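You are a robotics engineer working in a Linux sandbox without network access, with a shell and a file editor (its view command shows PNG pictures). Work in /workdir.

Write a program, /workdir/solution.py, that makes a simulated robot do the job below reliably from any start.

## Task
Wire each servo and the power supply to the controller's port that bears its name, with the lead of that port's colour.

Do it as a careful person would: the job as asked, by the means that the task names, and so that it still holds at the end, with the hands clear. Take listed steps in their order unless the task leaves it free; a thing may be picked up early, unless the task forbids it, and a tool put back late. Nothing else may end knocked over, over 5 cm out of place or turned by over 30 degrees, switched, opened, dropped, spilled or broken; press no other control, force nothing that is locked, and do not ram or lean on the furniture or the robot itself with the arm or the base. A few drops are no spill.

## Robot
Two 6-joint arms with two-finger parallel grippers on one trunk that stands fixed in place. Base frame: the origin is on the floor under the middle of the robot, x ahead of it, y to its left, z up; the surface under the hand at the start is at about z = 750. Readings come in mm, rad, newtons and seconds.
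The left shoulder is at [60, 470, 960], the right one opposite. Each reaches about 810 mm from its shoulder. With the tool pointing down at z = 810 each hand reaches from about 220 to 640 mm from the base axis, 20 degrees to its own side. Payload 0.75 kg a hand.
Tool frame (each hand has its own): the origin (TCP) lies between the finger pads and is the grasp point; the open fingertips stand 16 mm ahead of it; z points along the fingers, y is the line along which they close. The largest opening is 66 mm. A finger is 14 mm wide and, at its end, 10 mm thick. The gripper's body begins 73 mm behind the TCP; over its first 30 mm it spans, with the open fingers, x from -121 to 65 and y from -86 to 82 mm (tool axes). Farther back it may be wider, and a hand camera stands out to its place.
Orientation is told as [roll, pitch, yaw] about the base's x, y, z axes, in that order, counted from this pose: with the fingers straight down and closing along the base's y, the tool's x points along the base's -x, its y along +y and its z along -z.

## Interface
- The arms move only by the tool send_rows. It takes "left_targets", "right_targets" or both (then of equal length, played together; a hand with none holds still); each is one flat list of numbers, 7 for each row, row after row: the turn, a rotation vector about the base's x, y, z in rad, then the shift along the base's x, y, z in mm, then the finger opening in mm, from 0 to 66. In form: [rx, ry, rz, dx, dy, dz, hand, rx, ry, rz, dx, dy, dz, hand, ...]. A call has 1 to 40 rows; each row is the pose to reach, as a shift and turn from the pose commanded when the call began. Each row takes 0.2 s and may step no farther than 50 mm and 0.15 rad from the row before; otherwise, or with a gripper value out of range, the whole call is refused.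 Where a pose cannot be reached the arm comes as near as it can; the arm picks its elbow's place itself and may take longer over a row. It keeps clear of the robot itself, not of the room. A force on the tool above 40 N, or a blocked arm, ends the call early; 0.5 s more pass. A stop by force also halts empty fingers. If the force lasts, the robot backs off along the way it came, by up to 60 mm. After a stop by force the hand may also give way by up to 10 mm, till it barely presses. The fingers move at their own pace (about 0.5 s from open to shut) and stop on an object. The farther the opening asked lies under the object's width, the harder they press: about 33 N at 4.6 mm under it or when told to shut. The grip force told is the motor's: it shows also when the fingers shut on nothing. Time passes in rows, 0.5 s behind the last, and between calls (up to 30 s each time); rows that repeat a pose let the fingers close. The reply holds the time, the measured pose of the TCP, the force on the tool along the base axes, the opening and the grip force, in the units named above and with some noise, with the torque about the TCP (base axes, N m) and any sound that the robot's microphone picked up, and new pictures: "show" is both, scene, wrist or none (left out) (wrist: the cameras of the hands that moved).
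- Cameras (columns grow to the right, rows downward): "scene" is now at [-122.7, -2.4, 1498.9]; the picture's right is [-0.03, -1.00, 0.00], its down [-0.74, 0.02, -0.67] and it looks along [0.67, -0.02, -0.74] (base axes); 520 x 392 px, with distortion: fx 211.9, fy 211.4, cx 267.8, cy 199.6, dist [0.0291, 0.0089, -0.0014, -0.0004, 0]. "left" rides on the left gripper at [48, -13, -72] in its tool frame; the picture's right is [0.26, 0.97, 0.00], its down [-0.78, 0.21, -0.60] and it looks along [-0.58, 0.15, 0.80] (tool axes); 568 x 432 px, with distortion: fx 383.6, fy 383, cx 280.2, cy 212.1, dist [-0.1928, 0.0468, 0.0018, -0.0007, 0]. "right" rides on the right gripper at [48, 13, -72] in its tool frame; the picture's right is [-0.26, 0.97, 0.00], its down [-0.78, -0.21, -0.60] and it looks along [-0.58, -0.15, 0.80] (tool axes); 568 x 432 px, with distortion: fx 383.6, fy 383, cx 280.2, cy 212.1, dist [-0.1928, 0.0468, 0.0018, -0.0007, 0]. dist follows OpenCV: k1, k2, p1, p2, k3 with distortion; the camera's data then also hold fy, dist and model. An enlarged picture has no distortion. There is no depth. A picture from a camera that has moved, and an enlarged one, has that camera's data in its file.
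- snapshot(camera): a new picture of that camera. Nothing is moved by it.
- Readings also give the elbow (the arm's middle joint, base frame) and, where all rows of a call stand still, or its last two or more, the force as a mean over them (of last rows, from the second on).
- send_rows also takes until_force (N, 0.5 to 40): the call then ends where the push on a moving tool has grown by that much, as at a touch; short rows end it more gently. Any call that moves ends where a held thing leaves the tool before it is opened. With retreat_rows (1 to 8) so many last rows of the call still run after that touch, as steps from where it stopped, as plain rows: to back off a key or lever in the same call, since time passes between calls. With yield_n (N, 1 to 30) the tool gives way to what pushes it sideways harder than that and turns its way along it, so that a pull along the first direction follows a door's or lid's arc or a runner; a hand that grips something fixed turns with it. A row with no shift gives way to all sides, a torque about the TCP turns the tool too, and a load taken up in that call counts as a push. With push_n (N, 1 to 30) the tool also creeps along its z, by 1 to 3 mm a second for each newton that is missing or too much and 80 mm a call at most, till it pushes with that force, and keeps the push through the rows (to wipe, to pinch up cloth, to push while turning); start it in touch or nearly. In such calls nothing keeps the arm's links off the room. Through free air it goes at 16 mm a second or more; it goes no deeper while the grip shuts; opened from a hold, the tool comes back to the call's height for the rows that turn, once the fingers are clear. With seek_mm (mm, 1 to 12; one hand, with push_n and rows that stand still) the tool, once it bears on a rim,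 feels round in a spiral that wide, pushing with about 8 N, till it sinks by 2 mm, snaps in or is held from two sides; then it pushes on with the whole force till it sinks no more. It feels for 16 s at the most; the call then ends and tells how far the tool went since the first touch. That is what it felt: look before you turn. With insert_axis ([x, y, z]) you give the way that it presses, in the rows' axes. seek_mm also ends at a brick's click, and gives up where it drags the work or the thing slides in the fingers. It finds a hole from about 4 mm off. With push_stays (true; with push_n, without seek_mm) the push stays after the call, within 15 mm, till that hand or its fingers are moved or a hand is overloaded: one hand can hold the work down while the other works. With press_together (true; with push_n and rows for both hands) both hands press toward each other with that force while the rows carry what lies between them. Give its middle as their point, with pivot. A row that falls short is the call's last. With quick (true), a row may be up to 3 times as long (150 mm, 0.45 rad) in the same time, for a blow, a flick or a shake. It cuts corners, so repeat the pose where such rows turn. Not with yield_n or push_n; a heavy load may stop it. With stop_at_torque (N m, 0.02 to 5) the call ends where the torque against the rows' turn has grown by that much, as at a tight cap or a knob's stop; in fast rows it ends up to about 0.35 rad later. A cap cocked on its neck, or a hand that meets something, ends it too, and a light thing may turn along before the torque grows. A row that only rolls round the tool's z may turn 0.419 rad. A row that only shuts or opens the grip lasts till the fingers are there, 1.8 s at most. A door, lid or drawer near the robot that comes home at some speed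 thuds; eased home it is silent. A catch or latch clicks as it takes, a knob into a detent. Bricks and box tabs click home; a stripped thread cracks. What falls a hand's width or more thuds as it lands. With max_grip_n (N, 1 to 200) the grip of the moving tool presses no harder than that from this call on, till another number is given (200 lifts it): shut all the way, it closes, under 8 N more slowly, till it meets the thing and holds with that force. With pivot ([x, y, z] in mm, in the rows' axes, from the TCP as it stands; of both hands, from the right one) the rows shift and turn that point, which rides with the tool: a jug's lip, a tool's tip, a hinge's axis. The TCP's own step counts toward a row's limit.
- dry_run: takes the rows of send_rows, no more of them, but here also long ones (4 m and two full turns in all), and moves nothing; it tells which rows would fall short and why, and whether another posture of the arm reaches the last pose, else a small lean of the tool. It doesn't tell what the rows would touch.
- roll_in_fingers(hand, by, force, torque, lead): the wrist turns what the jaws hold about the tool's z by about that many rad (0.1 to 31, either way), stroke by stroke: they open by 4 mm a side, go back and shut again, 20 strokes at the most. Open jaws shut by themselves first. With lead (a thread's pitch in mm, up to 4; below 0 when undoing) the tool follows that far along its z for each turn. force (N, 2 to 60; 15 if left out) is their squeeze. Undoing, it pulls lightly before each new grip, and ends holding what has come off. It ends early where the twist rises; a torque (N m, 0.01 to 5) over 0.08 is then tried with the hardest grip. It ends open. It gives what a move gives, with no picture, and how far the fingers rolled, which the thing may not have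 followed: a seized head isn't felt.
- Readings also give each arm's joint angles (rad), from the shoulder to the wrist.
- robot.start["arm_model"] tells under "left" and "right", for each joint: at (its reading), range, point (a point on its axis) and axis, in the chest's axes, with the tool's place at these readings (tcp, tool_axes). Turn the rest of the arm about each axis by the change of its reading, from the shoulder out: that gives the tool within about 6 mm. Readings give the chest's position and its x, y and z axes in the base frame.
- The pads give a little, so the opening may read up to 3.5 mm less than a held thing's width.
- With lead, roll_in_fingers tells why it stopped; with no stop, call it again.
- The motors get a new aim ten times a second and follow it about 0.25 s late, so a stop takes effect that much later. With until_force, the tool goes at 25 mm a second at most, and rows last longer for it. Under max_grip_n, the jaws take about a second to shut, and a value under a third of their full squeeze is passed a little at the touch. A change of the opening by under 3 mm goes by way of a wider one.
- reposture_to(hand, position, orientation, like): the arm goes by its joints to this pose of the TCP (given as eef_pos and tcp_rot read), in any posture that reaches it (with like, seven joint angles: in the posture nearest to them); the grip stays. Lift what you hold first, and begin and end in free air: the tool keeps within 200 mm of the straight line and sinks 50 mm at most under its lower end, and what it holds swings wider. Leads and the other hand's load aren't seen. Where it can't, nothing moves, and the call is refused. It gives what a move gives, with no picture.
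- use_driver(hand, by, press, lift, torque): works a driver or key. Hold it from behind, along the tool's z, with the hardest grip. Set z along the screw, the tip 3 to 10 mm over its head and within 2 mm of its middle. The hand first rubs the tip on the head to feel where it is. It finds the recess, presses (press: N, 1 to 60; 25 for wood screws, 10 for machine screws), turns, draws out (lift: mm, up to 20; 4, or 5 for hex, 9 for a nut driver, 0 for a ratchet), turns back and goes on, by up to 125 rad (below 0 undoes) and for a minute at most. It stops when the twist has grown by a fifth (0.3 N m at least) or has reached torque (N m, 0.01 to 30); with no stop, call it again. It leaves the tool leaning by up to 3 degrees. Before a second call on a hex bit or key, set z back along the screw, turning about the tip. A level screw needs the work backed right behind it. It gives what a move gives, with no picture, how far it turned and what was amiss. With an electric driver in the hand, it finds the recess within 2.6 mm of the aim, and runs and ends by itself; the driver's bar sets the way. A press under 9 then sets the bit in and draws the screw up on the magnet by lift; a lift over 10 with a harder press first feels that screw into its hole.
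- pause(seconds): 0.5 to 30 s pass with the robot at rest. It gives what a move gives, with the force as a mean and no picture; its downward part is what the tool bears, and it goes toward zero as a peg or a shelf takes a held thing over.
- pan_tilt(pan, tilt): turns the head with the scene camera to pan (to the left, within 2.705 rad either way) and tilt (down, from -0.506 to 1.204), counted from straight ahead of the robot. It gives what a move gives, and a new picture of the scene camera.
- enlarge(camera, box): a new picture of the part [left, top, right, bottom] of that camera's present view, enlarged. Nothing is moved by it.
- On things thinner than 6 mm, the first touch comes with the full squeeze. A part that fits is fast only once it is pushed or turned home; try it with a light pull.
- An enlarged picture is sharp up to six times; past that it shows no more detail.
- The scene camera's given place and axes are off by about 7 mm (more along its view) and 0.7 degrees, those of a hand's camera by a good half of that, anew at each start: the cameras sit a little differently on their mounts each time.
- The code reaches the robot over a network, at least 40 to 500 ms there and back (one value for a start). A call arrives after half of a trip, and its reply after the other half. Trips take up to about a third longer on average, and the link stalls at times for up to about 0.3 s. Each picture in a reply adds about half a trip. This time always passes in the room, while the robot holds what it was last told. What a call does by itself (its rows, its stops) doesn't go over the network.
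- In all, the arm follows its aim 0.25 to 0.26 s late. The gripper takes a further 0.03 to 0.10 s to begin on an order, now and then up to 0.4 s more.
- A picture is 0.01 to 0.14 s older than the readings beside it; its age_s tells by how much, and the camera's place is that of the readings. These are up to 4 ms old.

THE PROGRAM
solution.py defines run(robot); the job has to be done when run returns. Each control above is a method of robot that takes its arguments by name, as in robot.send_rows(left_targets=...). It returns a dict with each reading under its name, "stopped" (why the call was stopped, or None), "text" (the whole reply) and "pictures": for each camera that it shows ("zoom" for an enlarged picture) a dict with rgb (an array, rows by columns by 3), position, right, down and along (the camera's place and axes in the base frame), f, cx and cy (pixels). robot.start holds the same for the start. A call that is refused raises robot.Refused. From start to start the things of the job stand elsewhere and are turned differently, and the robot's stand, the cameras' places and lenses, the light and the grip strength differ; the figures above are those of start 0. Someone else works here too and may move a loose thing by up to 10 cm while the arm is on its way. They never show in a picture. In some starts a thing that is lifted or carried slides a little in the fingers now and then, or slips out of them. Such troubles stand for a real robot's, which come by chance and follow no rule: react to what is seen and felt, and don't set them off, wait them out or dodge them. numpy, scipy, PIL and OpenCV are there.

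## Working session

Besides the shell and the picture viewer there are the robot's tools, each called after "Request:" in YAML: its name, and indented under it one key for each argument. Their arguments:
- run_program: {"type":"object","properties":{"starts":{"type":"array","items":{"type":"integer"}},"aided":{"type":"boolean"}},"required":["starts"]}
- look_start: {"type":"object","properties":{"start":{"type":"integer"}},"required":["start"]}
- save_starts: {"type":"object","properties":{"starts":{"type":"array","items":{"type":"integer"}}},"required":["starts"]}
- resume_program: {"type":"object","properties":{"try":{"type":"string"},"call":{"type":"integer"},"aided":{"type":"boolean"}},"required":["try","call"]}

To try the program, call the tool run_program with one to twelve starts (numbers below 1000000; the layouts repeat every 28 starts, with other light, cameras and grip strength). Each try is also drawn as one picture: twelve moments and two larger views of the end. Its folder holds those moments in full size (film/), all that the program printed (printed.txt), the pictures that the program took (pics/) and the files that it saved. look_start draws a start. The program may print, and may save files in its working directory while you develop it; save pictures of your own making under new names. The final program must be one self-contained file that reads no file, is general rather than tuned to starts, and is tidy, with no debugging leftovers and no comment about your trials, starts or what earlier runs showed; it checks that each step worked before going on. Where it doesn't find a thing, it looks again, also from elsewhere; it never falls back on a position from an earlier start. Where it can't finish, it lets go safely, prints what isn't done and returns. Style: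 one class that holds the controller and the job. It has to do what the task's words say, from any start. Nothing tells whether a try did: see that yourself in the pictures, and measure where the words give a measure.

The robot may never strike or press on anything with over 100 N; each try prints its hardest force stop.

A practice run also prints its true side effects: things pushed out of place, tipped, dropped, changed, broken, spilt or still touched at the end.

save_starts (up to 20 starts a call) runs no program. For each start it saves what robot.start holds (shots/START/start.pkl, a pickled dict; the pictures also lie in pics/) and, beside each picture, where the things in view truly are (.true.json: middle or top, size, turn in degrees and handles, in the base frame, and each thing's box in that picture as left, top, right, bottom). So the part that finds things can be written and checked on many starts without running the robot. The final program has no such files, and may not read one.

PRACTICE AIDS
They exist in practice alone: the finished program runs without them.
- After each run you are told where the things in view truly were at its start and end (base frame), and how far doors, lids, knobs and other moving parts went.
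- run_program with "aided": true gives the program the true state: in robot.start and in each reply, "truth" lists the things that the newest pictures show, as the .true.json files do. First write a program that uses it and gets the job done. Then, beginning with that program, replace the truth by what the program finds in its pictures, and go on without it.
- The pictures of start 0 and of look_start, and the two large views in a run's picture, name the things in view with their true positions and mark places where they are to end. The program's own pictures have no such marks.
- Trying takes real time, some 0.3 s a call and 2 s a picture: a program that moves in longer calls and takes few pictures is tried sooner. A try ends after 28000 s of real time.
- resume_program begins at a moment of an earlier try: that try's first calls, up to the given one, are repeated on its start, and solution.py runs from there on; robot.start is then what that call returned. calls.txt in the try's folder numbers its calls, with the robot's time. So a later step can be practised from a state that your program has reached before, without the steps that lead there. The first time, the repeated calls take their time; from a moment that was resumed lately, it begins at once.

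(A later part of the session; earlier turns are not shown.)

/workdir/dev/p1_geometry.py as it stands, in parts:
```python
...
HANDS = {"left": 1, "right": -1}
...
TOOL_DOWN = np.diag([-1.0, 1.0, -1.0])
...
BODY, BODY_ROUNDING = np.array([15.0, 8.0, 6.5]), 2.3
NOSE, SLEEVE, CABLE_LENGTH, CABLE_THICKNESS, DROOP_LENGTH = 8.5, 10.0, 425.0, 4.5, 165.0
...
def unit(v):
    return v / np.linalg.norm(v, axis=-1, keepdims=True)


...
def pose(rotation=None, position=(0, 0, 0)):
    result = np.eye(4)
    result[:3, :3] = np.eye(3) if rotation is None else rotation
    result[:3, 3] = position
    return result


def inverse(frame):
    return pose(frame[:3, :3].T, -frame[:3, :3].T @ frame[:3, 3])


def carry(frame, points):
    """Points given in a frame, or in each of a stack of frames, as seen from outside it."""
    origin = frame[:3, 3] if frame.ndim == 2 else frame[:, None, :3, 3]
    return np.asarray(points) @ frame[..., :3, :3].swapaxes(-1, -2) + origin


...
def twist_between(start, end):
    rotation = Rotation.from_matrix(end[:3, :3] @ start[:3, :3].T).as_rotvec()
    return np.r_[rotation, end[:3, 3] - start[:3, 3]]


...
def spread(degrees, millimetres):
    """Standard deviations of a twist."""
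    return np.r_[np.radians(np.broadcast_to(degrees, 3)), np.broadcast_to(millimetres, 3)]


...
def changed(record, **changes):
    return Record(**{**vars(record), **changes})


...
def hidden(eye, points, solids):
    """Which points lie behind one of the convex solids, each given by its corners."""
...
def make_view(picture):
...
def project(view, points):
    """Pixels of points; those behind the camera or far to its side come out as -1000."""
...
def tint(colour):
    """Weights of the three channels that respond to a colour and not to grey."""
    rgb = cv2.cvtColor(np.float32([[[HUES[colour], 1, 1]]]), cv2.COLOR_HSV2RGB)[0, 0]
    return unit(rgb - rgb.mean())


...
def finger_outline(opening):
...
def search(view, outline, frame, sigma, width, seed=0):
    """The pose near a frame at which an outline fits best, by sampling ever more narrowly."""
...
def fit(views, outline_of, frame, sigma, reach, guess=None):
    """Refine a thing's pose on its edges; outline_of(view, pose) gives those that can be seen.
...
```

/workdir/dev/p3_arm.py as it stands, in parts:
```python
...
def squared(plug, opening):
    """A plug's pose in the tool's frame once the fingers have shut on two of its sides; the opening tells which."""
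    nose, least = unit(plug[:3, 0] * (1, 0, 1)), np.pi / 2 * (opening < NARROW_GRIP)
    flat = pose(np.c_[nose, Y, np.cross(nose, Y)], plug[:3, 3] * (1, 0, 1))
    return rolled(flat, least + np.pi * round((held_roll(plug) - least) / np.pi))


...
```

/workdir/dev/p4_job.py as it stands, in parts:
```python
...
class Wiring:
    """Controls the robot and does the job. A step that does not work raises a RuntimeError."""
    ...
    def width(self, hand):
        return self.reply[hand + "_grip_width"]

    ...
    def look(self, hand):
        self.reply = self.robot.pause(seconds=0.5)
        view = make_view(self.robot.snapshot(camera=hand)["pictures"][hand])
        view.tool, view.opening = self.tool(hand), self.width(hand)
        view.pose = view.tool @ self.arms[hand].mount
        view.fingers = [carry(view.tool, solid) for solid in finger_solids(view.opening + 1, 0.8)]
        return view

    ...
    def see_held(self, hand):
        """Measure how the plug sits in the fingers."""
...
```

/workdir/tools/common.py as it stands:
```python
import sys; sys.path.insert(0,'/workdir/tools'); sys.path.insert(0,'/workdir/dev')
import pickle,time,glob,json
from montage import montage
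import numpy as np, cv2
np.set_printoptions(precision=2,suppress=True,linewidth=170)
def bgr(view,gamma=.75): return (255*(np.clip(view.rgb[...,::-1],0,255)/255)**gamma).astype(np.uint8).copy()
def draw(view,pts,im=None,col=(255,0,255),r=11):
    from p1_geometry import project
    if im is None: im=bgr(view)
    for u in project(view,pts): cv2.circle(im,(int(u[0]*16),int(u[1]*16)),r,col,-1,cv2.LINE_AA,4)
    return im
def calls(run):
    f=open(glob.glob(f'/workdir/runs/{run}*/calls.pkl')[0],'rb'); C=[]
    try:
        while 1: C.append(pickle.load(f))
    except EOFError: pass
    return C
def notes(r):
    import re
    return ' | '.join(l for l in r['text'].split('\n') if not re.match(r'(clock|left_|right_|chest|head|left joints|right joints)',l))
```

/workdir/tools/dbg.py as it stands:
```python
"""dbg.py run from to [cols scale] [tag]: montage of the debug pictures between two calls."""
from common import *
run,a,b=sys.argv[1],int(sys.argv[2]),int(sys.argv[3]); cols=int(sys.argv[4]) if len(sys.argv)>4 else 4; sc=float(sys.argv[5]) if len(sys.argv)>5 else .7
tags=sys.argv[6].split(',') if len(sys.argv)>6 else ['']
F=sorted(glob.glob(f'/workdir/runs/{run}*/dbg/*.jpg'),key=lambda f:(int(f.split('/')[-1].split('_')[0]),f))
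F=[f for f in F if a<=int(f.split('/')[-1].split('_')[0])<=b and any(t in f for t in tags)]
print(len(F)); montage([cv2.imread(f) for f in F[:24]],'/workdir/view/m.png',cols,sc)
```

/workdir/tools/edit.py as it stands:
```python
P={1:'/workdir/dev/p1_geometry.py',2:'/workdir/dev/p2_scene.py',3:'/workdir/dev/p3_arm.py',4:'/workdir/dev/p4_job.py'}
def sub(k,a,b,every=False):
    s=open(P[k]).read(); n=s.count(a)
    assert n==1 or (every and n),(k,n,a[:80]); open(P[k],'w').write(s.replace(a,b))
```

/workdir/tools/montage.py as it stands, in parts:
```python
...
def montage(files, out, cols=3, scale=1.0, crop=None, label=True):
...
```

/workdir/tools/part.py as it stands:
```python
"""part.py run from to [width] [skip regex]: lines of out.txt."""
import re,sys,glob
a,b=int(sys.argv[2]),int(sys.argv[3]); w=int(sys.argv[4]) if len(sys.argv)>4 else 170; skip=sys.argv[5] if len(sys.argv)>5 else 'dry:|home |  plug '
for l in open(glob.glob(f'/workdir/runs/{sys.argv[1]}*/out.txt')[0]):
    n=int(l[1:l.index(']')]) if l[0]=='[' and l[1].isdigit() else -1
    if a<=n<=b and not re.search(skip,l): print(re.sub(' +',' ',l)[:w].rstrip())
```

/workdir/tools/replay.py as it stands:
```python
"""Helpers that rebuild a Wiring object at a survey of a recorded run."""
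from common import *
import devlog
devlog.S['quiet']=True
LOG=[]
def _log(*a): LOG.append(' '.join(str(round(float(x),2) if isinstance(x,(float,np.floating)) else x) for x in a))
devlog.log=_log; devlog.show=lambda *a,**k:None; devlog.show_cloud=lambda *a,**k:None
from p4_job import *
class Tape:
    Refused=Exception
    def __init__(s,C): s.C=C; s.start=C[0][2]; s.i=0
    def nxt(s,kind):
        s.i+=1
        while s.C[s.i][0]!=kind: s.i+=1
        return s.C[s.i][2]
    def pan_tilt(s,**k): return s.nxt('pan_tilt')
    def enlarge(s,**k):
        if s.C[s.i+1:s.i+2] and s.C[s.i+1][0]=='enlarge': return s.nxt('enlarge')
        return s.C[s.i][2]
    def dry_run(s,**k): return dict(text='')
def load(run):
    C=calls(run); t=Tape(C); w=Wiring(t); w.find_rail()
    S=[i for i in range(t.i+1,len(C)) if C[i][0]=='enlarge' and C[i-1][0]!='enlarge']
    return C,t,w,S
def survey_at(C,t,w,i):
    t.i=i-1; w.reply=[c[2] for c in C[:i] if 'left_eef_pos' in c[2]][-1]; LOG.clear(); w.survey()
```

```bash
cd /workdir/tools; cat > t31.py <<'E'
"""Where trailing plugs ended after each high tow."""
import glob,re,sys,collections
import numpy as np
R=collections.defaultdict(list)
for run in sys.argv[1:]:
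  for d in sorted(glob.glob(f'/workdir/runs/{run}*/')):
    L=open(d+'out.txt').read().splitlines()
    for i,l in enumerate(L):
        if '  route' in l and re.search(r', 4[01]\d\)',l) and 'lay down' in L[i-1]:
            lane=float(L[i-1].split('at [')[1].split()[0]); tilt=(0,11,22,-11,33)[int(np.argmin(np.array(l.split('] [')[-1].strip('[] ').split(),float)))]
            col=[x for x in L[:i] if '] DO ' in x][-1].split()[4]
            j=next((k for k in range(i,len(L)) if 'crossings' in L[k]),None)
            if j is None: continue
            P=[np.array(x.split('[')[2].split(']')[0].split(),float) for x in L[i:j] if f'  plug {col}' in x]
            P=[p for p in P if p[1]<600]
            R[lane,tilt].append(int(P[-1][0]-lane) if P else None)
for k in sorted(R): print(k,R[k])
E
python3 t31.py 026 027 028 029; python3 sum.py 029_start7309 029_start7318 029_start7323 029_start7329 | grep -E "==|!!|NOSNAP|<|drag|HIDDEN|=>" | cut -c1-260
```

```text
(-145.0, 0) [-13, -1, 1, -16, -4, 19, -1, 3, 0, 7]
(-145.0, 11) [-19, -37, -16]
(-145.0, 22) [-13, -16, -15, -3, -13, -17, -5, 16, -2]
(-145.0, 33) [-16, -20, -17, -19, -24, -21, None, None]
(-95.0, 0) [-32, 13, 4, 3, 6, 17, 1, 15, 5, -14, -4, 29, 5, 9, 16]
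(-95.0, 11) [-4, -3, 1]
(-95.0, 22) [-9, -7, -3, -20, 2]
(-95.0, 33) [-14, -15, -18, -14, -23]
(-55.0, 0) [-44, -44, 7, 3, 5, 9, 8, 1, 7, 1, 6, 6, 5, 2, 4, 8, -16, 7]
(-55.0, 11) [-51, -3, -3, -5, 1, 3]
(-55.0, 22) [2, -22, 19, -12, 0]
(-55.0, 33) [-25]
== 029_start7309 All leads are plugged in. steps 14 failed 2 short: [-0.1, -0.4, -0.5, -0.6, -0.3, -0.6, -0.4, -0.4]
[222] conn L y-139,110>-21 (33,0,0,1) 0.4 [244]<stopped in row 9 (left hand): the held thing left the tool;> [244]!! a plug slipped out of the fingers
[301] move L g-99,366>-175 (22,0,0,1) 4.6 => move L (33,0,0,1) 4.4 lay[-105. -160. 8.5] [ 0. 0. -60.]
[333] conn R g-105,-159>-175 (18,0,15,0) 1.4 => conn R (13,0,0,-3) 1.4 snap
[475] conn L b-151,324>165 (18,0,0,1) 0.0 [491]!! a plug slipped out of the fingers
== 029_start7318 All leads are plugged in. steps 14 failed 1 short: [-0.3, 0.1, -0.2, -0.4, -0.3, -0.3, -0.3, 0.1]
[221] conn R y-128,109>-21 (33,0,0,1) 1.4 => conn R (33,-8,0,1) 2.1 snap
[457] conn R b-75,-114>-63 (28,0,0,1) 0.6 [468]!! the blue plug has moved
== 029_start7323 All leads are plugged in. steps 15 failed 1 short: [-0.2, -0.2, -0.2, -0.5, -0.4, -0.5, -0.3, -0.4]
[53] move L b-146,164>165 (11,0,0,1) 3.2 => move L (11,0,0,-3) 3.8 lay[-145. 860. 8.5] [ 0. 0. 90.]
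[88] move L r-80,286>275 (0,0,0,1) 3.5 => move L (11,-8,0,1) 3.8 lay[-165. 290. 8.5] [ 0.8 0. 90. ]
[191] conn R y-132,-115>-280 (13,0,0,1) 0.5 => conn R (13,0,0,-3) 0.4 snap
[549] conn L r-52,435>21 (33,0,0,1) 0.6 [568]nolearn [568]!! the red plug sits badly in the fingers lay[-75. 245. 8.5] [ -0.6 -0. -60. ]
[586] conn L r-74,252>21 (18,0,15,0) 2.2 snap [623]<left hand out of reach, approached as far as the arm can: row 5 (row 5>
== 029_start7329 All leads are plugged in. steps 19 failed 1 short: [-0.2, -0.1, -0.3, -0.4, -0.2, -0.4, 0.1, -0.2]
[138] drag L r-25,185>275 (30,0,-50,'pinch') 9.1[-108.6  -17.2    0. ] w=4.0
[209] drag R y-31,-41>-280 (15,0,50,'pinch') 7.1[-129.    76.5    0. ] w=2.8
[422] conn L g-127,224>63 (28,0,0,1,hi) 1.6 => conn L (23,0,0,-3) 4.7 [461]NOSNAP [479]NOSNAP [479]<stopped in row 2 (left hand): the arm was blocked;> [498]NOSNAP [505]!! the green plug did not go in lay[-75. 155. 8.5] [ 0. 0. 30.]
[523] conn L g-76,158>63 (33,0,0,1) 0.8 [558]NOSNAP [558]<stopped in row 2 (left hand): the arm was blocked (hand on something o>
[574] conn L g-29,78>63 (33,0,0,1) 0.9 [604]NOSNAP [624]NOSNAP [642]NOSNAP
[821] conn R r-127,-97>21 (28,0,0,1) 0.9 => conn R (28,0,15,0) 1.3 snap
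```

```bash
cd /workdir/tools; python3 part.py 029_start7316 240 308 150 'see|option|plug|home|cross' | sed 's/ sd .*//'; python3 dbg.py 029_start7316 255 305 4 0.7 learn,held
```

```text
[242] go left [-78.8 151. 19. ] miss [-0.1 -0. 0.3 0.6 0.8 0.3] F [5.8, -9.1, -3.9]
[243] closed 14.9 before [-2.7 0.3 13.6] [101. 53.5 24.3]
[244] go left [-91.5 139.3 44.9] miss [-0.1 -0. -0.3 -1.3 -3.3 5.1] F [1.8, -2.2, -4.2]
[246] held [-3.2 -0. 13.2] [ 0. 53.3 -0. ] 34 0.71 at [-82.7 148.7 31. ] w 14.9
[246] held [-3.2 -0. 13.2] [ 0.2 53.2 0.1] 34 0.71 at [-82.7 148.7 31. ] w 14.9
[246] held [ 1.2 0. 12. ] [ 0.2 39.3 -0.5] 24 0.48 at [-86. 145.9 29.5] w 14.9
[246] held [-2.3 0. 13.4] [ 6.1 48.4 6.3] 22 0.58 at [-83.2 148.3 30.2] w 14.9
[246] route [(-90, 142, 87), (-83, 130, 87), (-79, 120, 83)] [0. 0.1 0.1 0.2 0.2]
[248] go left [-79.4 63. 83.4] miss [ 0.5 0.3 0. -2. 1.6 -5.4] F [-0.1, 0.7, 2.0]
[250] held [-3.1 0. 13.2] [ 0. 53.2 -0. ] 34 0.71 at [-64.8 61.1 84. ] w 14.9
[250] held [ 4.5 0. 13.5] [-0.4 49.9 -1. ] 7 0.0 at [-68.8 61.1 77.5] w 14.9
[250] held [-1.8 0. 12.3] [ 0.8 50.5 0.1] 19 0.0 at [-66.4 61.1 83.4] w 14.9
[250] held [ 3.3 0.1 15.5] [ 2.2 49.3 -1. ] 8 0.0 at [-66.5 61.1 77.4] w 14.9
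[250] learn left 366 0.96 [-0.1 0. 0.1 0.1 -1.1 0.5]
[252] go left [-61.4 63. 51.6] miss [-0.3 0.1 -0.1 -0.3 -1.3 0.8] F [-3.6, 5.2, 2.4]
[253] run_up left [-49.4 63. 51.6] gain 1 miss [ 0.2 -0.3 0.1 0.3 -0.1 0.2] F [-2.7, 2.6, 2.2]
[255] held [-3.3 -0. 13.1] [-0.1 53.1 -0. ] 34 0.72 at [-36.8 63. 46.8] w 14.8
[255] held [-3.3 -0. 13.2] [ 0. 53. 0.] 34 0.72 at [-36.8 63. 46.8] w 14.8
[255] held [ 1.7 -0. 12.1] [ 0.5 36.9 0.3] 24 0.49 at [-40.5 63. 43.2] w 14.8
[255] held [-2.3 0. 13.3] [ 6.8 48.5 7.4] 21 0.55 at [-37.2 63. 45.8] w 14.8
[255] learn left 108 1.0 [ 0. -0.1 0.1 0.4 0.3 -0.1]
[256] run_up left [-42.4 63. 51.6] gain 1 miss [-0.2 -0.1 0.4 0.3 0.2 -0.4] F [-3.2, 4.5, 2.6]
[258] held [-3.3 -0. 13.1] [-0.1 53.1 -0. ] 34 0.72 at [-30. 62.6 47.4] w 14.8
[258] held [-3.3 -0. 13.2] [-0. 53. 0.] 34 0.72 at [-29.9 62.6 47.4] w 14.8
[258] held [ 1.8 -0. 11.9] [ 0.4 36.9 0.2] 28 0.58 at [-33.8 62.6 43.9] w 14.8
[258] held [-2.4 0. 13.3] [ 6.2 48.7 6.7] 22 0.58 at [-30.3 62.6 46.5] w 14.8
[258] learn left 121 1.0 [ 0. -0.1 0.1 0. -0.1 -0.3]
[260] run_up left [-38.4 63.4 52.1] gain 1 miss [-0. -0. -0.1 -0.2 -0.6 -0.1] F [-3.0, 4.9, 3.0]
[261] NOTE: the left tool went since the first touch: [0.5, 2.4, -1.4] [-10.0, -3.7, 3.2]
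[261] pushed [-18.1 60.9 43.7] [-10. -3.6 3.2]
[262] relaxed [-17.9 61.4 43.1] [-9.7 -3.4 2.6]
[265] held [-3.2 -0. 13.2] [-0.3 53. -0. ] 34 0.74 at [-16.3 64.8 41.7] w 14.8
[265] held [-2.9 0. 12.9] [ 0.5 52.2 0.2] 23 0.52 at [-16.7 64.8 41.5] w 14.8
[265] held [ 1.9 0. 10.6] [ 1.6 41. 1.8] 25 0.57 at [-21.3 65.2 38.9] w 14.8
[265] held [-2.5 0. 13.1] [ 5.1 50.5 5.9] 21 0.55 at [-16.8 64.8 41.2] w 14.8
[265] pulled; short 1.67 [-4.1, -7.8, 0.3]
[268] held [-3.1 -0. 13.3] [-0.2 53.2 0. ] 21 0.46 at [-19. 95. 28.8] w 14.8
[268] held [-2.2 0. 13.2] [ 0.3 50. 0.3] 22 0.52 at [-19.5 95. 28.1] w 14.8
[268] held [ 0.5 0. 11.3] [ 0.8 45.1 0.7] 19 0.0 at [-22.6 95.1 27. ] w 14.8
[268] held [-2.4 -0.1 15.2] [ 6. 45. 7.6] 26 0.63 at [-17.8 95. 27.2] w 14.8
[270] go left [-61.4 63. 51.6] miss [-0.2 0.1 -0.1 -0.1 -1.8 0.2] F [0.5, -1.7, -2.8]
[272] run_up left [-49.4 63. 51.6] gain 1 miss [-0.1 0.2 0.1 -0.6 -0.6 -1.7] F [-4.4, 5.9, 2.9]
[274] held [-3.2 -0. 13.2] [-0.2 53. 0. ] 34 0.74 at [-35.8 63.3 48.8] w 14.8
[274] held [-2.9 -0. 13. ] [ 0.6 52.2 0.3] 22 0.5 at [-36.1 63.3 48.6] w 14.8
[274] held [ 2.2 0. 12.2] [-0.1 34.8 -0.5] 30 0.6 at [-39.6 63.3 44.9] w 14.8
[274] held [-13.3 0. 2.7] [ 1.2 44.6 1.5] 37 0.56 at [-38.8 63.3 63. ] w 14.8
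[274] learn left 129 1.0 [-0. -0.1 -0. 0.1 -0.2 0.1]
[275] run_up left [-42.4 63. 51.6] gain 1 miss [ 0. 0.1 0. 0.3 1. -0.3] F [-4.3, 6.8, 2.6]
[277] held [-3.3 -0. 13.2] [-0.3 52.9 -0. ] 34 0.74 at [-29.8 61.8 47.3] w 14.8
[277] held [-2.9 0. 13. ] [ 0.5 52.3 0.1] 22 0.49 at [-30.2 61.8 47.1] w 14.8
[277] held [ 1.5 -0. 11.5] [ 1.3 39.9 1.6] 26 0.57 at [-33.9 61.8 44.3] w 14.8
[277] held [-3. 0. 13.2] [ 1.7 52.1 1.4] 23 0.55 at [-30. 61.8 47.1] w 14.8
[277] learn left 121 0.98 [ 0. -0.1 -0. 0.1 0. 0.1]
[279] run_up left [-38.4 63.4 52.1] gain 1 miss [-0. 0. -0.1 -0.2 -0.3 -0.4] F [-3.7, 5.1, 3.1]
[280] NOTE: the left tool went since the first touch: [0.1, -1.6, -0.8] [-13.0, 4.7, 5.0]
[280] pushed [-17.9 57.2 44. ] [-13. 4.8 5. ]
[281] relaxed [-18.2 57. 43.5] [-11.3 3.6 4.9]
[284] held [-3.3 -0. 13.2] [-0.4 53. -0. ] 34 0.74 at [-18.5 57.3 43.6] w 14.8
[284] held [-3.3 0. 13.2] [-0.4 52.9 -0. ] 34 0.74 at [-18.5 57.3 43.6] w 14.8
[284] held [ 0.2 0. 11.7] [ 0.7 44.5 0.6] 22 0.5 at [-21.6 57.5 41.6] w 14.8
[284] held [-2.6 0. 13.1] [ 4.5 50.8 5.3] 21 0.55 at [-18.9 57.4 43.2] w 14.8
[284] pulled; short 3.84 [-5.5, -3.9, 1.0]
[287] held [-3.2 -0. 13.2] [-0.5 52.9 -0. ] 33 0.72 at [-22.1 85.4 30.4] w 14.8
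[287] held [-3.3 -0. 13.2] [-0.6 52.9 -0. ] 33 0.72 at [-22.1 85.4 30.4] w 14.8
[287] held [ 1.8 0. 12.1] [-0.3 36.7 -0.1] 23 0.47 at [-25.9 85.5 26.9] w 14.8
[287] held [-2.7 -0. 13.6] [ 1.5 49.7 2.4] 21 0.54 at [-22. 85.4 29.7] w 14.8
[289] go left [-61.4 63. 51.6] miss [-0.1 0.1 -0.2 0.1 1. -2.1] F [-0.9, 0.7, -3.9]
[292] run_up left [-49.4 63. 51.6] gain 0.7 miss [ 0.1 0.3 0.2 0.3 2. -2.4] F [-4.1, 5.2, 1.6]
[294] held [-3.2 -0. 13.2] [-0.3 52.9 0.1] 34 0.74 at [-36.8 60.8 49.4] w 14.8
[294] held [ 4.6 -0. 19.5] [ 0.9 61.5 1.1] 21 0.35 at [-35.9 60.8 39.4] w 14.8
[294] held [-13.1 0. 3.1] [-0.3 44.8 0. ] 36 0.58 at [-39.7 60.9 63.1] w 14.8
[294] held [-1.4 -0. 14.5] [-29.7 53. 0. ] 25 0.6 at [-36.7 60.8 47.1] w 14.8
[294] learn left 128 1.0 [-0. -0.1 -0. -0.1 0.1 -0.1]
[296] run_up left [-42.4 63. 51.6] gain 1 miss [-0. 0. 0.2 0.3 1. 0.6] F [-3.7, 7.1, 2.0]
[298] held [-3.3 0. 13.1] [-0.4 52.9 -0. ] 34 0.74 at [-29.9 61.9 46.3] w 14.8
[298] held [-2.8 0. 12.8] [ 0.4 52.1 0.2] 22 0.5 at [-30.4 61.9 46.1] w 14.8
[298] held [ 2.2 -0. 12. ] [-0.2 35.5 -0.1] 30 0.61 at [-33.9 61.9 42.5] w 14.8
[298] held [-2.8 0. 13.1] [ 2.8 51.6 2.9] 23 0.61 at [-30.1 61.9 46. ] w 14.8
[298] learn left 113 0.99 [ 0.1 -0.1 0.1 -0. 0.2 -0.1]
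[300] run_up left [-38.4 63.4 52.1] gain 1 miss [-0. 0.1 -0. 0.6 0.6 0.1] F [-4.7, 6.0, 3.3]
[301] NOTE: the left tool went since the first touch: [0.4, 1.8, -0.5] [-8.6, -3.6, 3.4]
[301] pushed [-18.1 59.7 44.4] [-8.6 -3.5 3.4]
[302] relaxed [-17.9 60.2 43.9] [-7.6 -2.7 2.7]
[305] held [-3.2 -0. 13.2] [-0.3 53. 0. ] 34 0.74 at [-16.1 64.8 42. ] w 14.8
[305] held [-3.3 -0. 13.2] [-0.3 52.9 0.1] 34 0.74 at [-16.1 64.8 42. ] w 14.8
[305] held [ 1.8 -0. 12.1] [ 0.5 36.7 1. ] 25 0.53 at [-19.8 65. 38.4] w 14.8
[305] held [-3. -0. 13.2] [ 3.8 51.8 4.2] 26 0.63 at [-16.2 64.7 41.7] w 14.8
[305] pulled; short 1.5 [-5.4, -5.3, 1.4]
[306] pushed again [-15.4 64.5 41. ] [-12.4 3.8 5.4]
50
```

View /workdir/view/m.png

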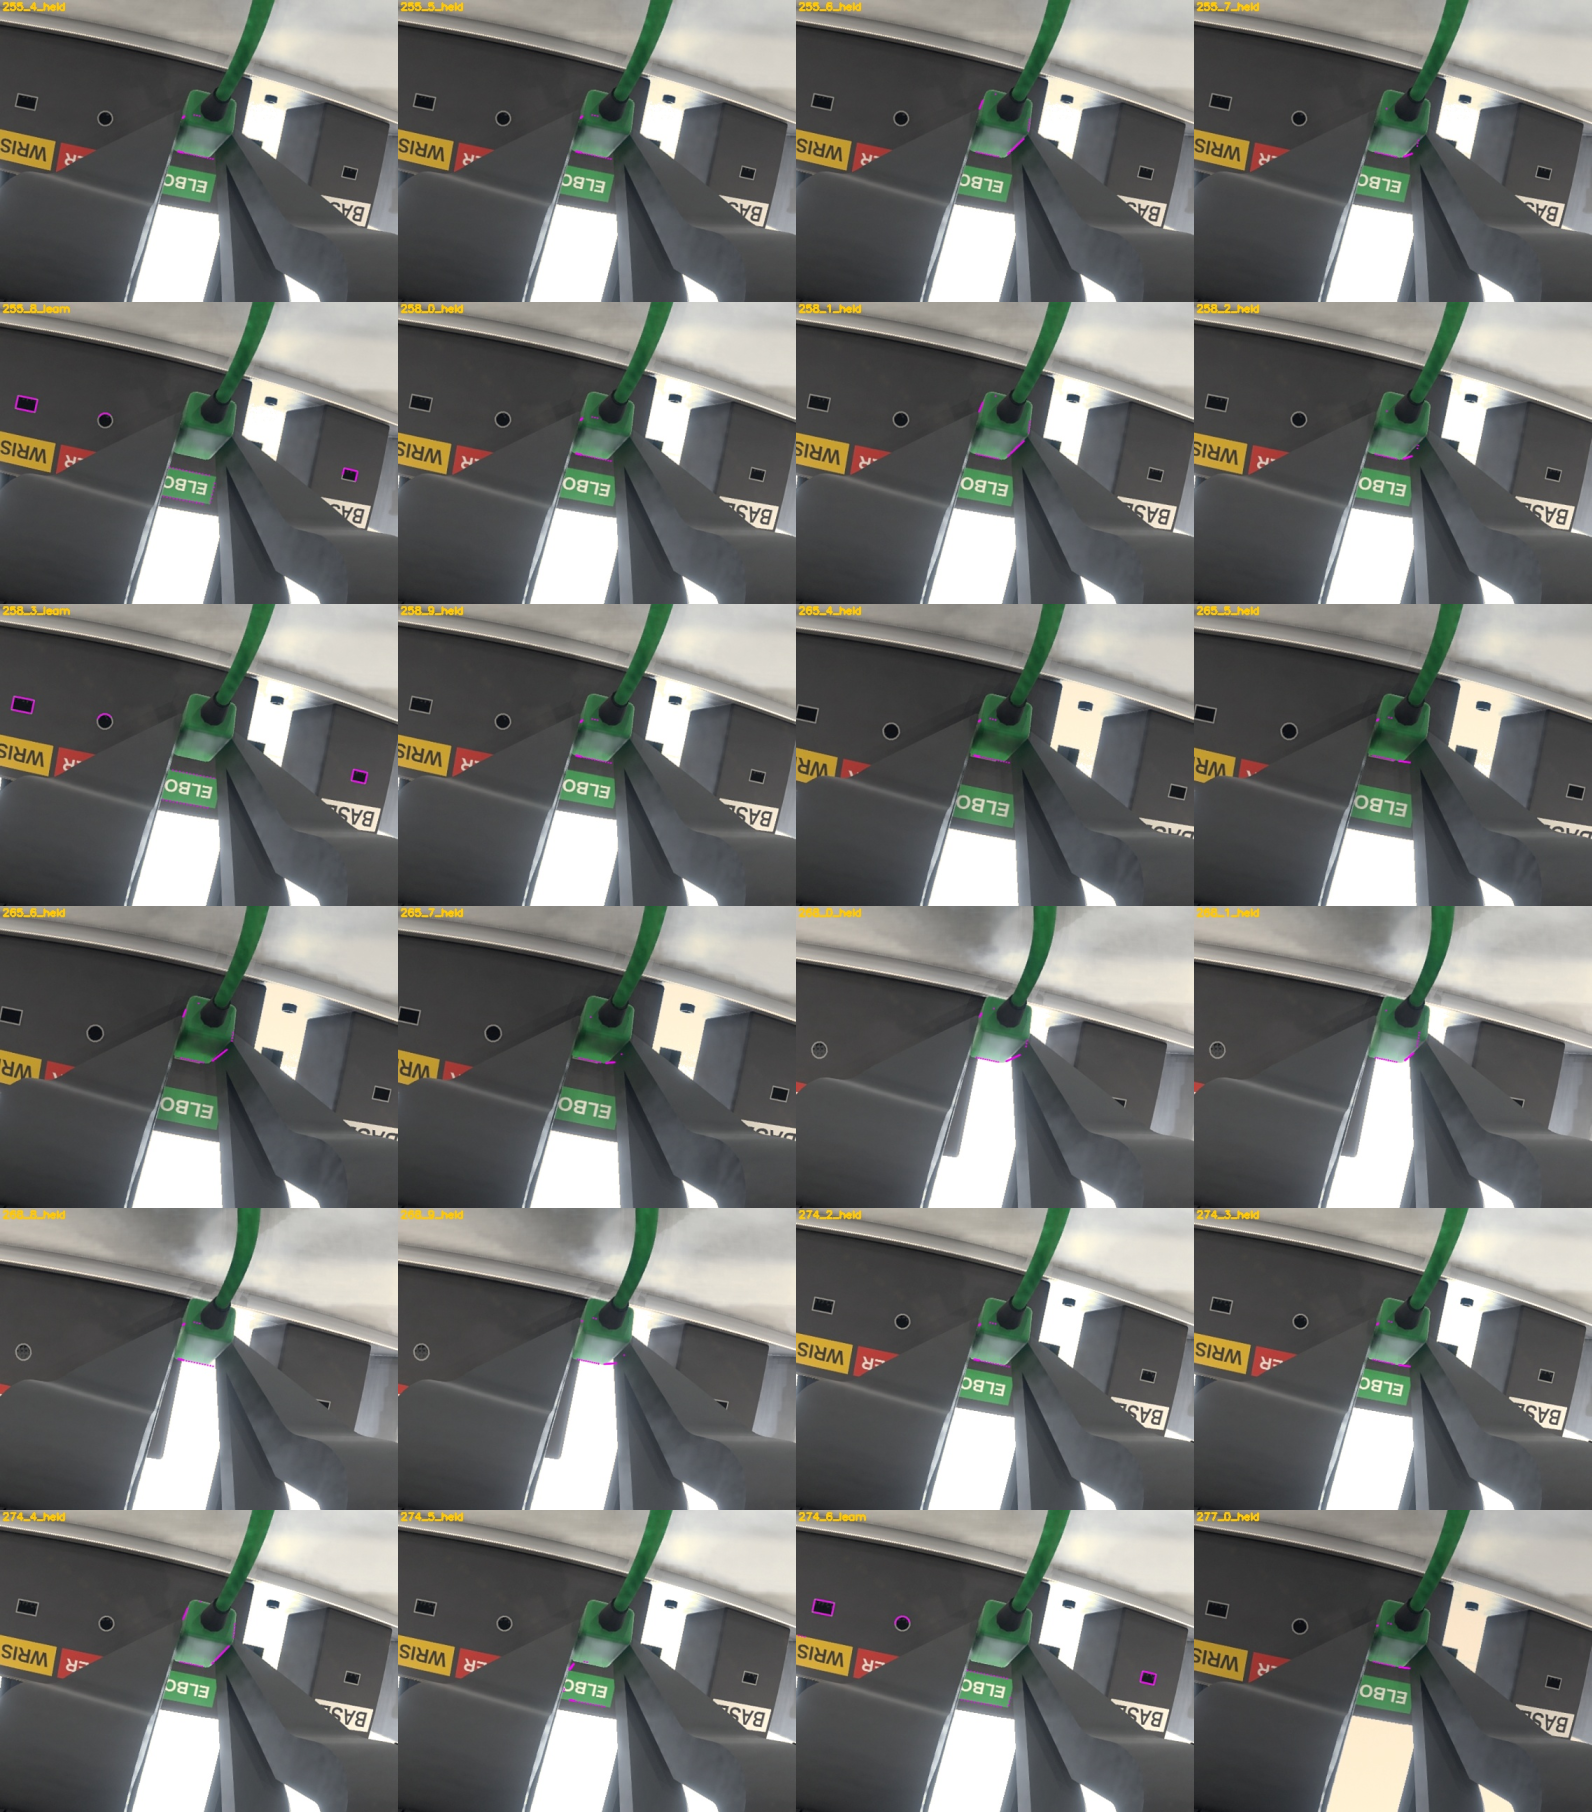

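```bash
cd /workdir/tools; python3 - <<'E'
import glob,re,numpy as np
n=0;bad=0
for d in sorted(glob.glob('/workdir/runs/02[189]_*/')):
    L=open(d+'out.txt').read().splitlines()
    for i,l in enumerate(L):
        if 'closed' in l:
            j=max(k for k in range(i) if 'STEP' in L[k]); S=[x for x in L[j:i] if '  see ' in x]; n+=1
            A=[np.array(re.findall(r'\[([^\]]*)\]',x)[2].split(),float) for x in S]
            if any(abs(a[0])>25 or abs(a[1])>14 for a in A):
                bad+=1; do=[x for x in L[j:i] if '] DO ' in x][-1]
                print(d[-14:-1],re.search(r'\(\-?\d+',do)[0],l.split()[2],' | '.join('%s z%s r%.0f p%.0f %s'%(x.split()[0],re.findall(r'\[([^\]]*)\]',x)[1].split()[2],a[0],a[1],x.split()[-1]) for x,a in zip(S,A)))
print(n,bad)
E
```

```text
021_start7010 (33 15.2 [317] z13.2 r-30 p-3 0.82 | [323] z17.4 r-16 p-0 0.99 | [332] z17.9 r-14 p-1 0.9
021_start7015 (22 15.1 [593] z8. r84 p-1 0.77 | [593] z7.4 r83 p-1 0.77 | [599] z6. r179 p-1 0.97
021_start7019 (28 31.3 [386] z8.4 r-58 p-6 0.6 | [386] z6.4 r-4 p5 0.74 | [393] z8.9 r-8 p6 0.71 | [393] z7. r-6 p0 0.63 | [400] z14.9 r-2 p33 1.0 | [410] z14.8 r-0 p33 1.0
029_start7316 (33 14.9 [229] z5.4 r-2 p-0 0.99 | [235] z8.8 r87 p22 0.94
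029_start7329 (33 14.7 [527] z5.8 r1 p-1 0.85 | [532] z6.6 r0 p-0 0.74 | [532] z7.3 r93 p26 0.99
029_start7329 (33 15.1 [578] z4.8 r1 p-1 0.78 | [578] z4. r4 p1 0.94 | [584] z2.9 r2 p-3 0.72 | [584] z6.4 r-58 p3 0.65
488 6
```

```bash
cd /workdir/tools; cat > mkset.py <<'E'
"""Collect the held and see pictures of recorded runs, with the poses that were found, into /tmp/set_RUN.pkl."""
from replay import *
import sys,re,itertools
from scipy.spatial.transform import Rotation as Ro
def vec(l): return [np.array(x.split(),float) for x in re.findall(r'\[([^\]]*)\]',l)[1:]]
for d in sys.argv[1:]:
    run=d.strip('/').split('/')[-1]
    try: C=calls(run)
    except Exception: continue
    w=Wiring(Tape(C)); L=open(f'/workdir/runs/{run}/out.txt').read().splitlines(); out=[]
    for hand in HANDS:
        n=int([l for l in L if f'fingers {hand}' in l][-1].split(']')[0][1:])
        idx=[i for i,c in enumerate(C[:n+1]) if c[0]=='snapshot' and c[1]['camera']==hand][-2:]; views=[]
        for i in idx:
            v=changed(make_view(C[i][2]['pictures'][hand]),pose=w.arms[hand].mount); v.opening=C[i-1][2][hand+'_grip_width']; views.append(v)
        g=search(views[0],finger_outline(views[0].opening),np.eye(4),spread(0.3,4),2.0)
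        f=fit(views,lambda v,_:finger_outline(v.opening),np.eye(4),spread(0.3,4),1.5,g); w.arms[hand].mount=inverse(f.pose)@w.arms[hand].mount
    P=lambda v: pose(TOOL_DOWN@Ro.from_euler('xyz',v[1],degrees=True).as_matrix(),v[0])
    last=None
    for n,g in itertools.groupby(L,key=lambda l:int(l.split(']')[0][1:]) if l[:1]=='[' else -1):
        g=list(g)
        for l in g:
            if '] DO ' in l: colour=l.split()[4]; step=n
            if 'closed' in l: last=P(vec(l))
        H=[l for l in g if '  held [' in l]
        if H:
            hand=C[n][1]['camera']; share=float(H[-1].split(' at ')[0].split()[-1]); prior=last
            if share>0.7: last=P(vec(H[-1]))
            out.append(dict(run=run,n=n,step=step,colour=colour,pic=C[n][2]['pictures'][hand],mount=w.arms[hand].mount,opening=C[n-1][2][hand+'_grip_width'],prior=prior,found=last,share=share,hand=hand))
    pickle.dump(out,open(f'/tmp/set_{run}.pkl','wb'))
E
(python3 mkset.py ../runs/029_start73{08,09,13,16,17,18} ../runs/028_start72{83,86,96} ../runs/021_start7012 & python3 mkset.py ../runs/029_start73{20,22,23,25,27,29} ../runs/028_start7{287,304} ../runs/021_start70{10,21}; wait); ls /tmp/set_* | wc -l; cat > t32.py <<'E'
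from replay import *
S=[s for f in sorted(glob.glob('/tmp/set_*'))[::3] for s in pickle.load(open(f,'rb')) if s['share']>.97][::22][:8]; ims=[]
for s in S:
    v=changed(make_view(s['pic']),pose=s['mount']); a=np.linspace(0,2*np.pi,24)[:,None]; ring=np.cos(a)*Y+np.sin(a)*Z
    c=project(v,carry(s['found'],-20*X)).astype(int); o=c-45
    im=cv2.resize(np.uint8(v.rgb[o[1]:o[1]+90,o[0]:o[0]+90,::-1]),None,fx=4,fy=4,interpolation=cv2.INTER_CUBIC)
    for x,r in ((-15,3.8),(-25,2.7)):
        for u in project(v,carry(s['found'],x*X+r*ring)): cv2.circle(im,tuple(int(k) for k in (u-o+.5)*4),1,(255,0,255),-1)
    ims.append(im)
montage(ims,'/workdir/view/m.png',4,1)
E
python3 t32.py
```

```text
20
```

View /workdir/view/m.png

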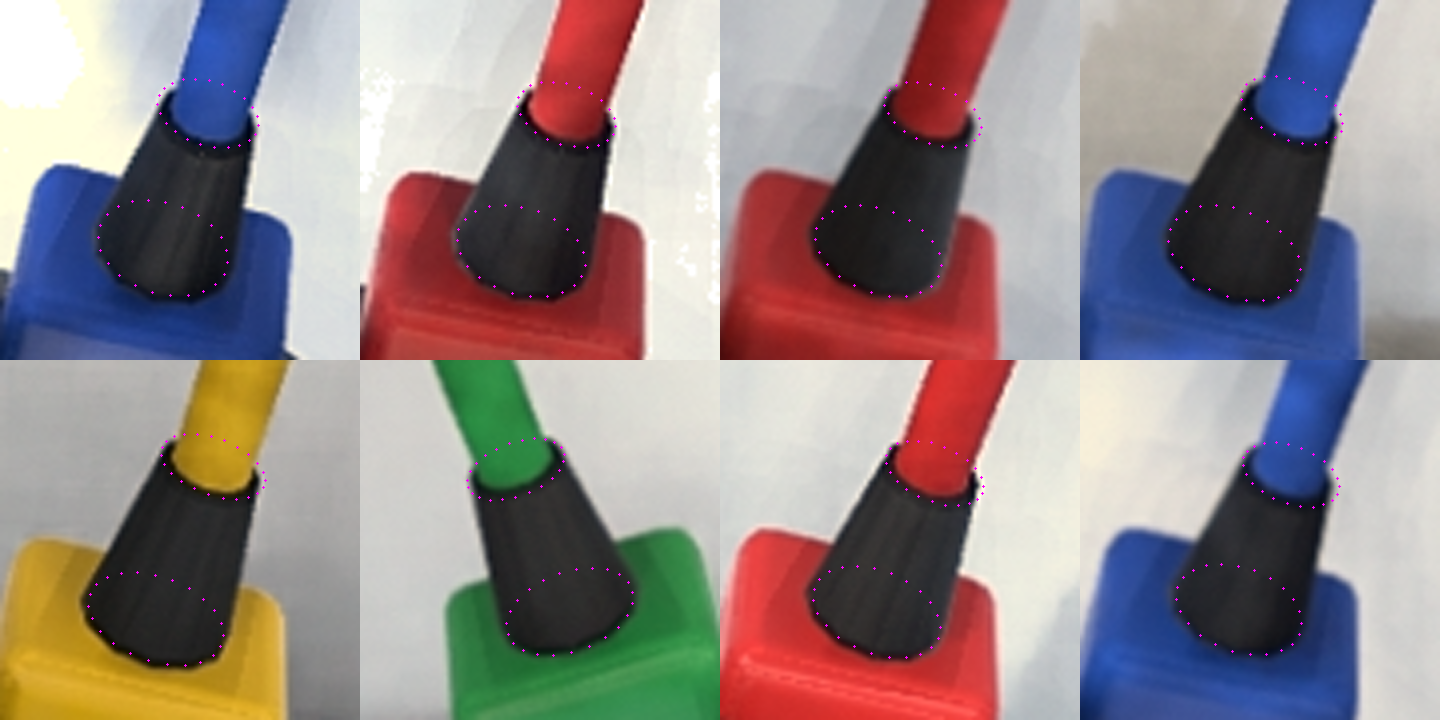

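```bash
cd /workdir/tools; cat > t33.py <<'E'
"""see_held over the recorded set, chained within each step: t33.py tag part"""
from replay import *
import sys,itertools
out=[]; w=Wiring(Record(start=pickle.load(open('/workdir/shots/0/start.pkl','rb')),Refused=Exception))
for f in sorted(glob.glob('/tmp/set_*'))[int(sys.argv[2])::2]:
    for step,g in itertools.groupby(pickle.load(open(f,'rb')),key=lambda s:s['step']):
        g=list(g); hand=g[0]['hand']; w.arms[hand].mount=g[0]['mount']; held=w.arms[hand].held=Record(colour=g[0]['colour'],pose=squared(g[0]['prior'],g[0]['opening']))
        for s in g:
            x=make_view(s['pic']); x.opening=s['opening']; x.tool=np.eye(4); w.look=lambda h:x; LOG.clear(); w.see_held(hand)
            out.append(dict(run=s['run'][-4:],n=s['n'],step=step,pose=held.pose.copy(),shares=[float(l.split(' at ')[0].split()[-1]) for l in LOG]))
pickle.dump(out,open(f'/tmp/res_{sys.argv[1]}_{sys.argv[2]}.pkl','wb'))
E
cat > t34.py <<'E'
from replay import *
import sys,itertools
for tag in sys.argv[1:]:
    R=sum((pickle.load(open(f'/tmp/res_{tag}_{k}.pkl','rb')) for k in (0,1)),[]); D=[]
    for _,g in itertools.groupby(R,key=lambda r:(r['run'],r['step'])):
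        g=list(g)
        for a,b in zip(g[1:],g[2:4]): D.append(np.r_[carry(b['pose'],23*X)-carry(a['pose'],23*X),np.degrees(twist_between(a['pose'],b['pose'])[1])])
    D=np.abs(D); print(tag,len(R),'stages',np.bincount([len(r['shares']) for r in R]),'none',sum(len(r['shares'])>3 and r['shares'][-1]<=.7 for r in R),'share pct',np.round(100*np.percentile([r['shares'][0] for r in R],(5,15,50))),'jitter x10 50/90/99',10*np.percentile(D,(50,90,99),axis=0)[:,[0,2,3]].ravel())
E
time (python3 t33.py old 0 & python3 t33.py old 1; wait); python3 - <<'E'
from edit import sub
sub(1,'''def plug_outline(eye, colour):
    """The contour of a plug's body as seen from a point of its own frame."""
''','''def sleeve_outline(eye, colour):
    """The arcs in which a plug's dark sleeve meets its body and its cable, as seen from behind."""
    rows = []
    for x, radius, side in ((-BODY[0], SLEEVE_RADIUS, 1), (-BODY[0] - SLEEVE, CABLE_THICKNESS / 2, -1)):
        angles = np.arctan2(eye[2], eye[1]) + np.linspace(-1.3, 1.3, round(4 * radius))[:, None]
        outward = np.cos(angles) * Y + np.sin(angles) * Z
        points, along = x * X + radius * outward, np.cross(X, outward)
        across = side * unit(np.cross(along, points - eye))
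        rows.append(np.c_[points, along, across, np.tile(np.r_[tint(colour), 0], (len(angles), 1))])
    return np.vstack(rows)


def plug_outline(eye, colour):
    """The contour of a plug as seen from a point of its own frame."""
''')
sub(1,'''    return rows[~hidden(eye, rows[:, :3], [sleeve])]
''','''    rows = rows[~hidden(eye, rows[:, :3], [sleeve])]
    return np.vstack([rows, sleeve_outline(eye, colour)]) if eye[0] < -BODY[0] - SLEEVE else rows
''')
sub(1,'''NOSE, SLEEVE, CABLE_LENGTH, CABLE_THICKNESS, DROOP_LENGTH = 8.5, 10.0, 425.0, 4.5, 165.0
SEATED_X = -14.6
''','''NOSE, SLEEVE, SLEEVE_RADIUS, SEATED_X = 8.5, 10.0, 3.95, -14.6
CABLE_LENGTH, CABLE_THICKNESS, DROOP_LENGTH = 425.0, 4.5, 165.0
''')
E
python3 t33.py new 0 & python3 t33.py new 1; wait; python3 t34.py old new
```

```text
Still running in the background as job /tmp/bash_jobs.1000/5d667a064eee (pid 6004).
real	7m29.265s
user	13m58.038s
sys	0m51.290s
```

```bash
cd /workdir/tools; python3 part.py 029_start7329 436 500 130 'see|option|plug|home|cross|  go ' | sed 's/ sd .*//' | awk '!(/held/ && seen[$1]++)' | head -34
```

```text
[442] closed 15.1 before [-2.2 1.4 14.7] [ 0.4 25.4 -0.1]
[446] held [-3.9 -0. 14.2] [-0.1 25.2 -0.7] 45 1.0 at [-132.9 211.1 34. ] w 15.1
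[446] route [(-132, 201, 89), (-106, 179, 89), (-76, 161, 89)] [0. 0.1 0.1 0.2 0.2]
[450] held [-3.8 -0. 14.3] [ 0.1 24.6 0.2] 30 0.67 at [-64. 62.2 78.3] w 15.1
[450] learn left 67 1.0 [ 0. -0.1 0. 0.6 0.2 -0.1]
[453] run_up left [-56.5 66.6 48.4] gain 1 miss [-0.3 -0. -0.1 3.3 0.7 1.7] F [-3.9, 5.9, 2.9]
[455] held [-12. 0. 16.2] [ 0.8 52.2 0.2] 29 0.72 at [-39.8 62.8 45. ] w 15.1
[455] learn left 37 1.0 [ 0.1 -0. 0. -1.3 -0. -0. ]
[456] run_up left [-48.9 66.8 47.8] gain 1 miss [ 0.1 -0. 0.3 1. 0.7 0.6] F [-3.6, 5.3, 2.3]
[458] held [-11.7 0. 15.7] [ 0.8 52.4 0.2] 28 0.68 at [-30.6 62.6 46. ] w 15.1
[458] learn left 41 1.0 [ 0.3 -0.1 -0.1 -0.6 -0.2 -0. ]
[460] run_up left [-44.7 67. 48.7] gain 1 miss [-0.2 -0.1 -0.1 -0.1 0.2 0.4] F [-4.3, 5.7, 2.5]
[461] NOTE: the left tool went since the first touch: [0.8, 2.6, -2.7] [-16.0, 0.3, 3.4]
[461] pushed [-16.1 60.2 39.8] [-16. 0.3 3.4]
[462] relaxed [-16. 60.4 39.7] [-16.3 1.4 4.8]
[465] held [-11.3 0. 15.8] [ 0.2 50.7 0.1] 16 0.0 at [-15.9 61.2 39.7] w 15.1
[465] pulled; short 1.6 [-12.8, -3.0, 4.3]
[468] held [-11.4 0. 15.4] [ 0.5 51.9 0.2] 26 0.65 at [-17.1 94.4 28.2] w 15.1
[472] run_up left [-56. 66.9 47.3] gain 1 miss [ 0.4 0.3 0. -0.7 -0.2 -2.3] F [-4.3, 5.6, 2.1]
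[474] held [-11.8 0. 15.8] [ 0.6 52.1 0.2] 28 0.7 at [-35.9 63.6 48.7] w 15.1
[474] learn left 34 1.0 [ 0. -0.1 -0. -1. 0. -0. ]
[475] run_up left [-48.3 66.7 47.8] gain 1 miss [ 0. -0.2 0.1 0.4 -0.2 -0.2] F [-4.9, 4.6, 2.7]
[477] held [-11.3 0. 15.3] [ 0.7 51.9 0.2] 28 0.7 at [-29.9 63.6 46.6] w 15.1
[477] learn left 37 1.0 [ 0.1 -0.1 -0. -0.5 0. 0. ]
[478] run_up left [-43.9 67.2 47.9] gain 1 miss [-0.2 0.1 -0.3 0.2 -0.3 0.1] F [-3.2, 4.7, 1.7]
[479] NOTE: the left tool went since the first touch: [-0.5, -4.0, 3.6] | stopped in row 2 (left hand): the arm was blocked; [-1.0
[479] pushed [-18.6 53.5 46.1] [-1. 1.9 0.3]
[480] relaxed [-18.6 53.4 46.2] [-1.7 2.8 1.1]
[483] held [-11.2 0. 14.9] [ 0.8 52.3 0.2] 27 0.64 at [-18.5 54.1 46.6] w 15.1
[483] pulled; short 4.37 [2.0, -1.4, -0.4]
[486] held [-10.2 -0. 15.4] [-0. 47.5 0. ] 13 0.0 at [-46.3 58. 34.6] w 15.1
[491] run_up left [-54.7 66.5 48.4] gain 1 miss [-0.1 -0.1 -0.3 0.8 -0.7 0.4] F [-4.1, 5.4, 2.4]
[493] held [-10.6 0. 15.2] [ 0.1 49.3 0.1] 14 0.0 at [-37.2 64.4 45.6] w 15.1
[493] learn left 36 1.0 [ 0. -0. -0. -0.6 0. -0.2]
```

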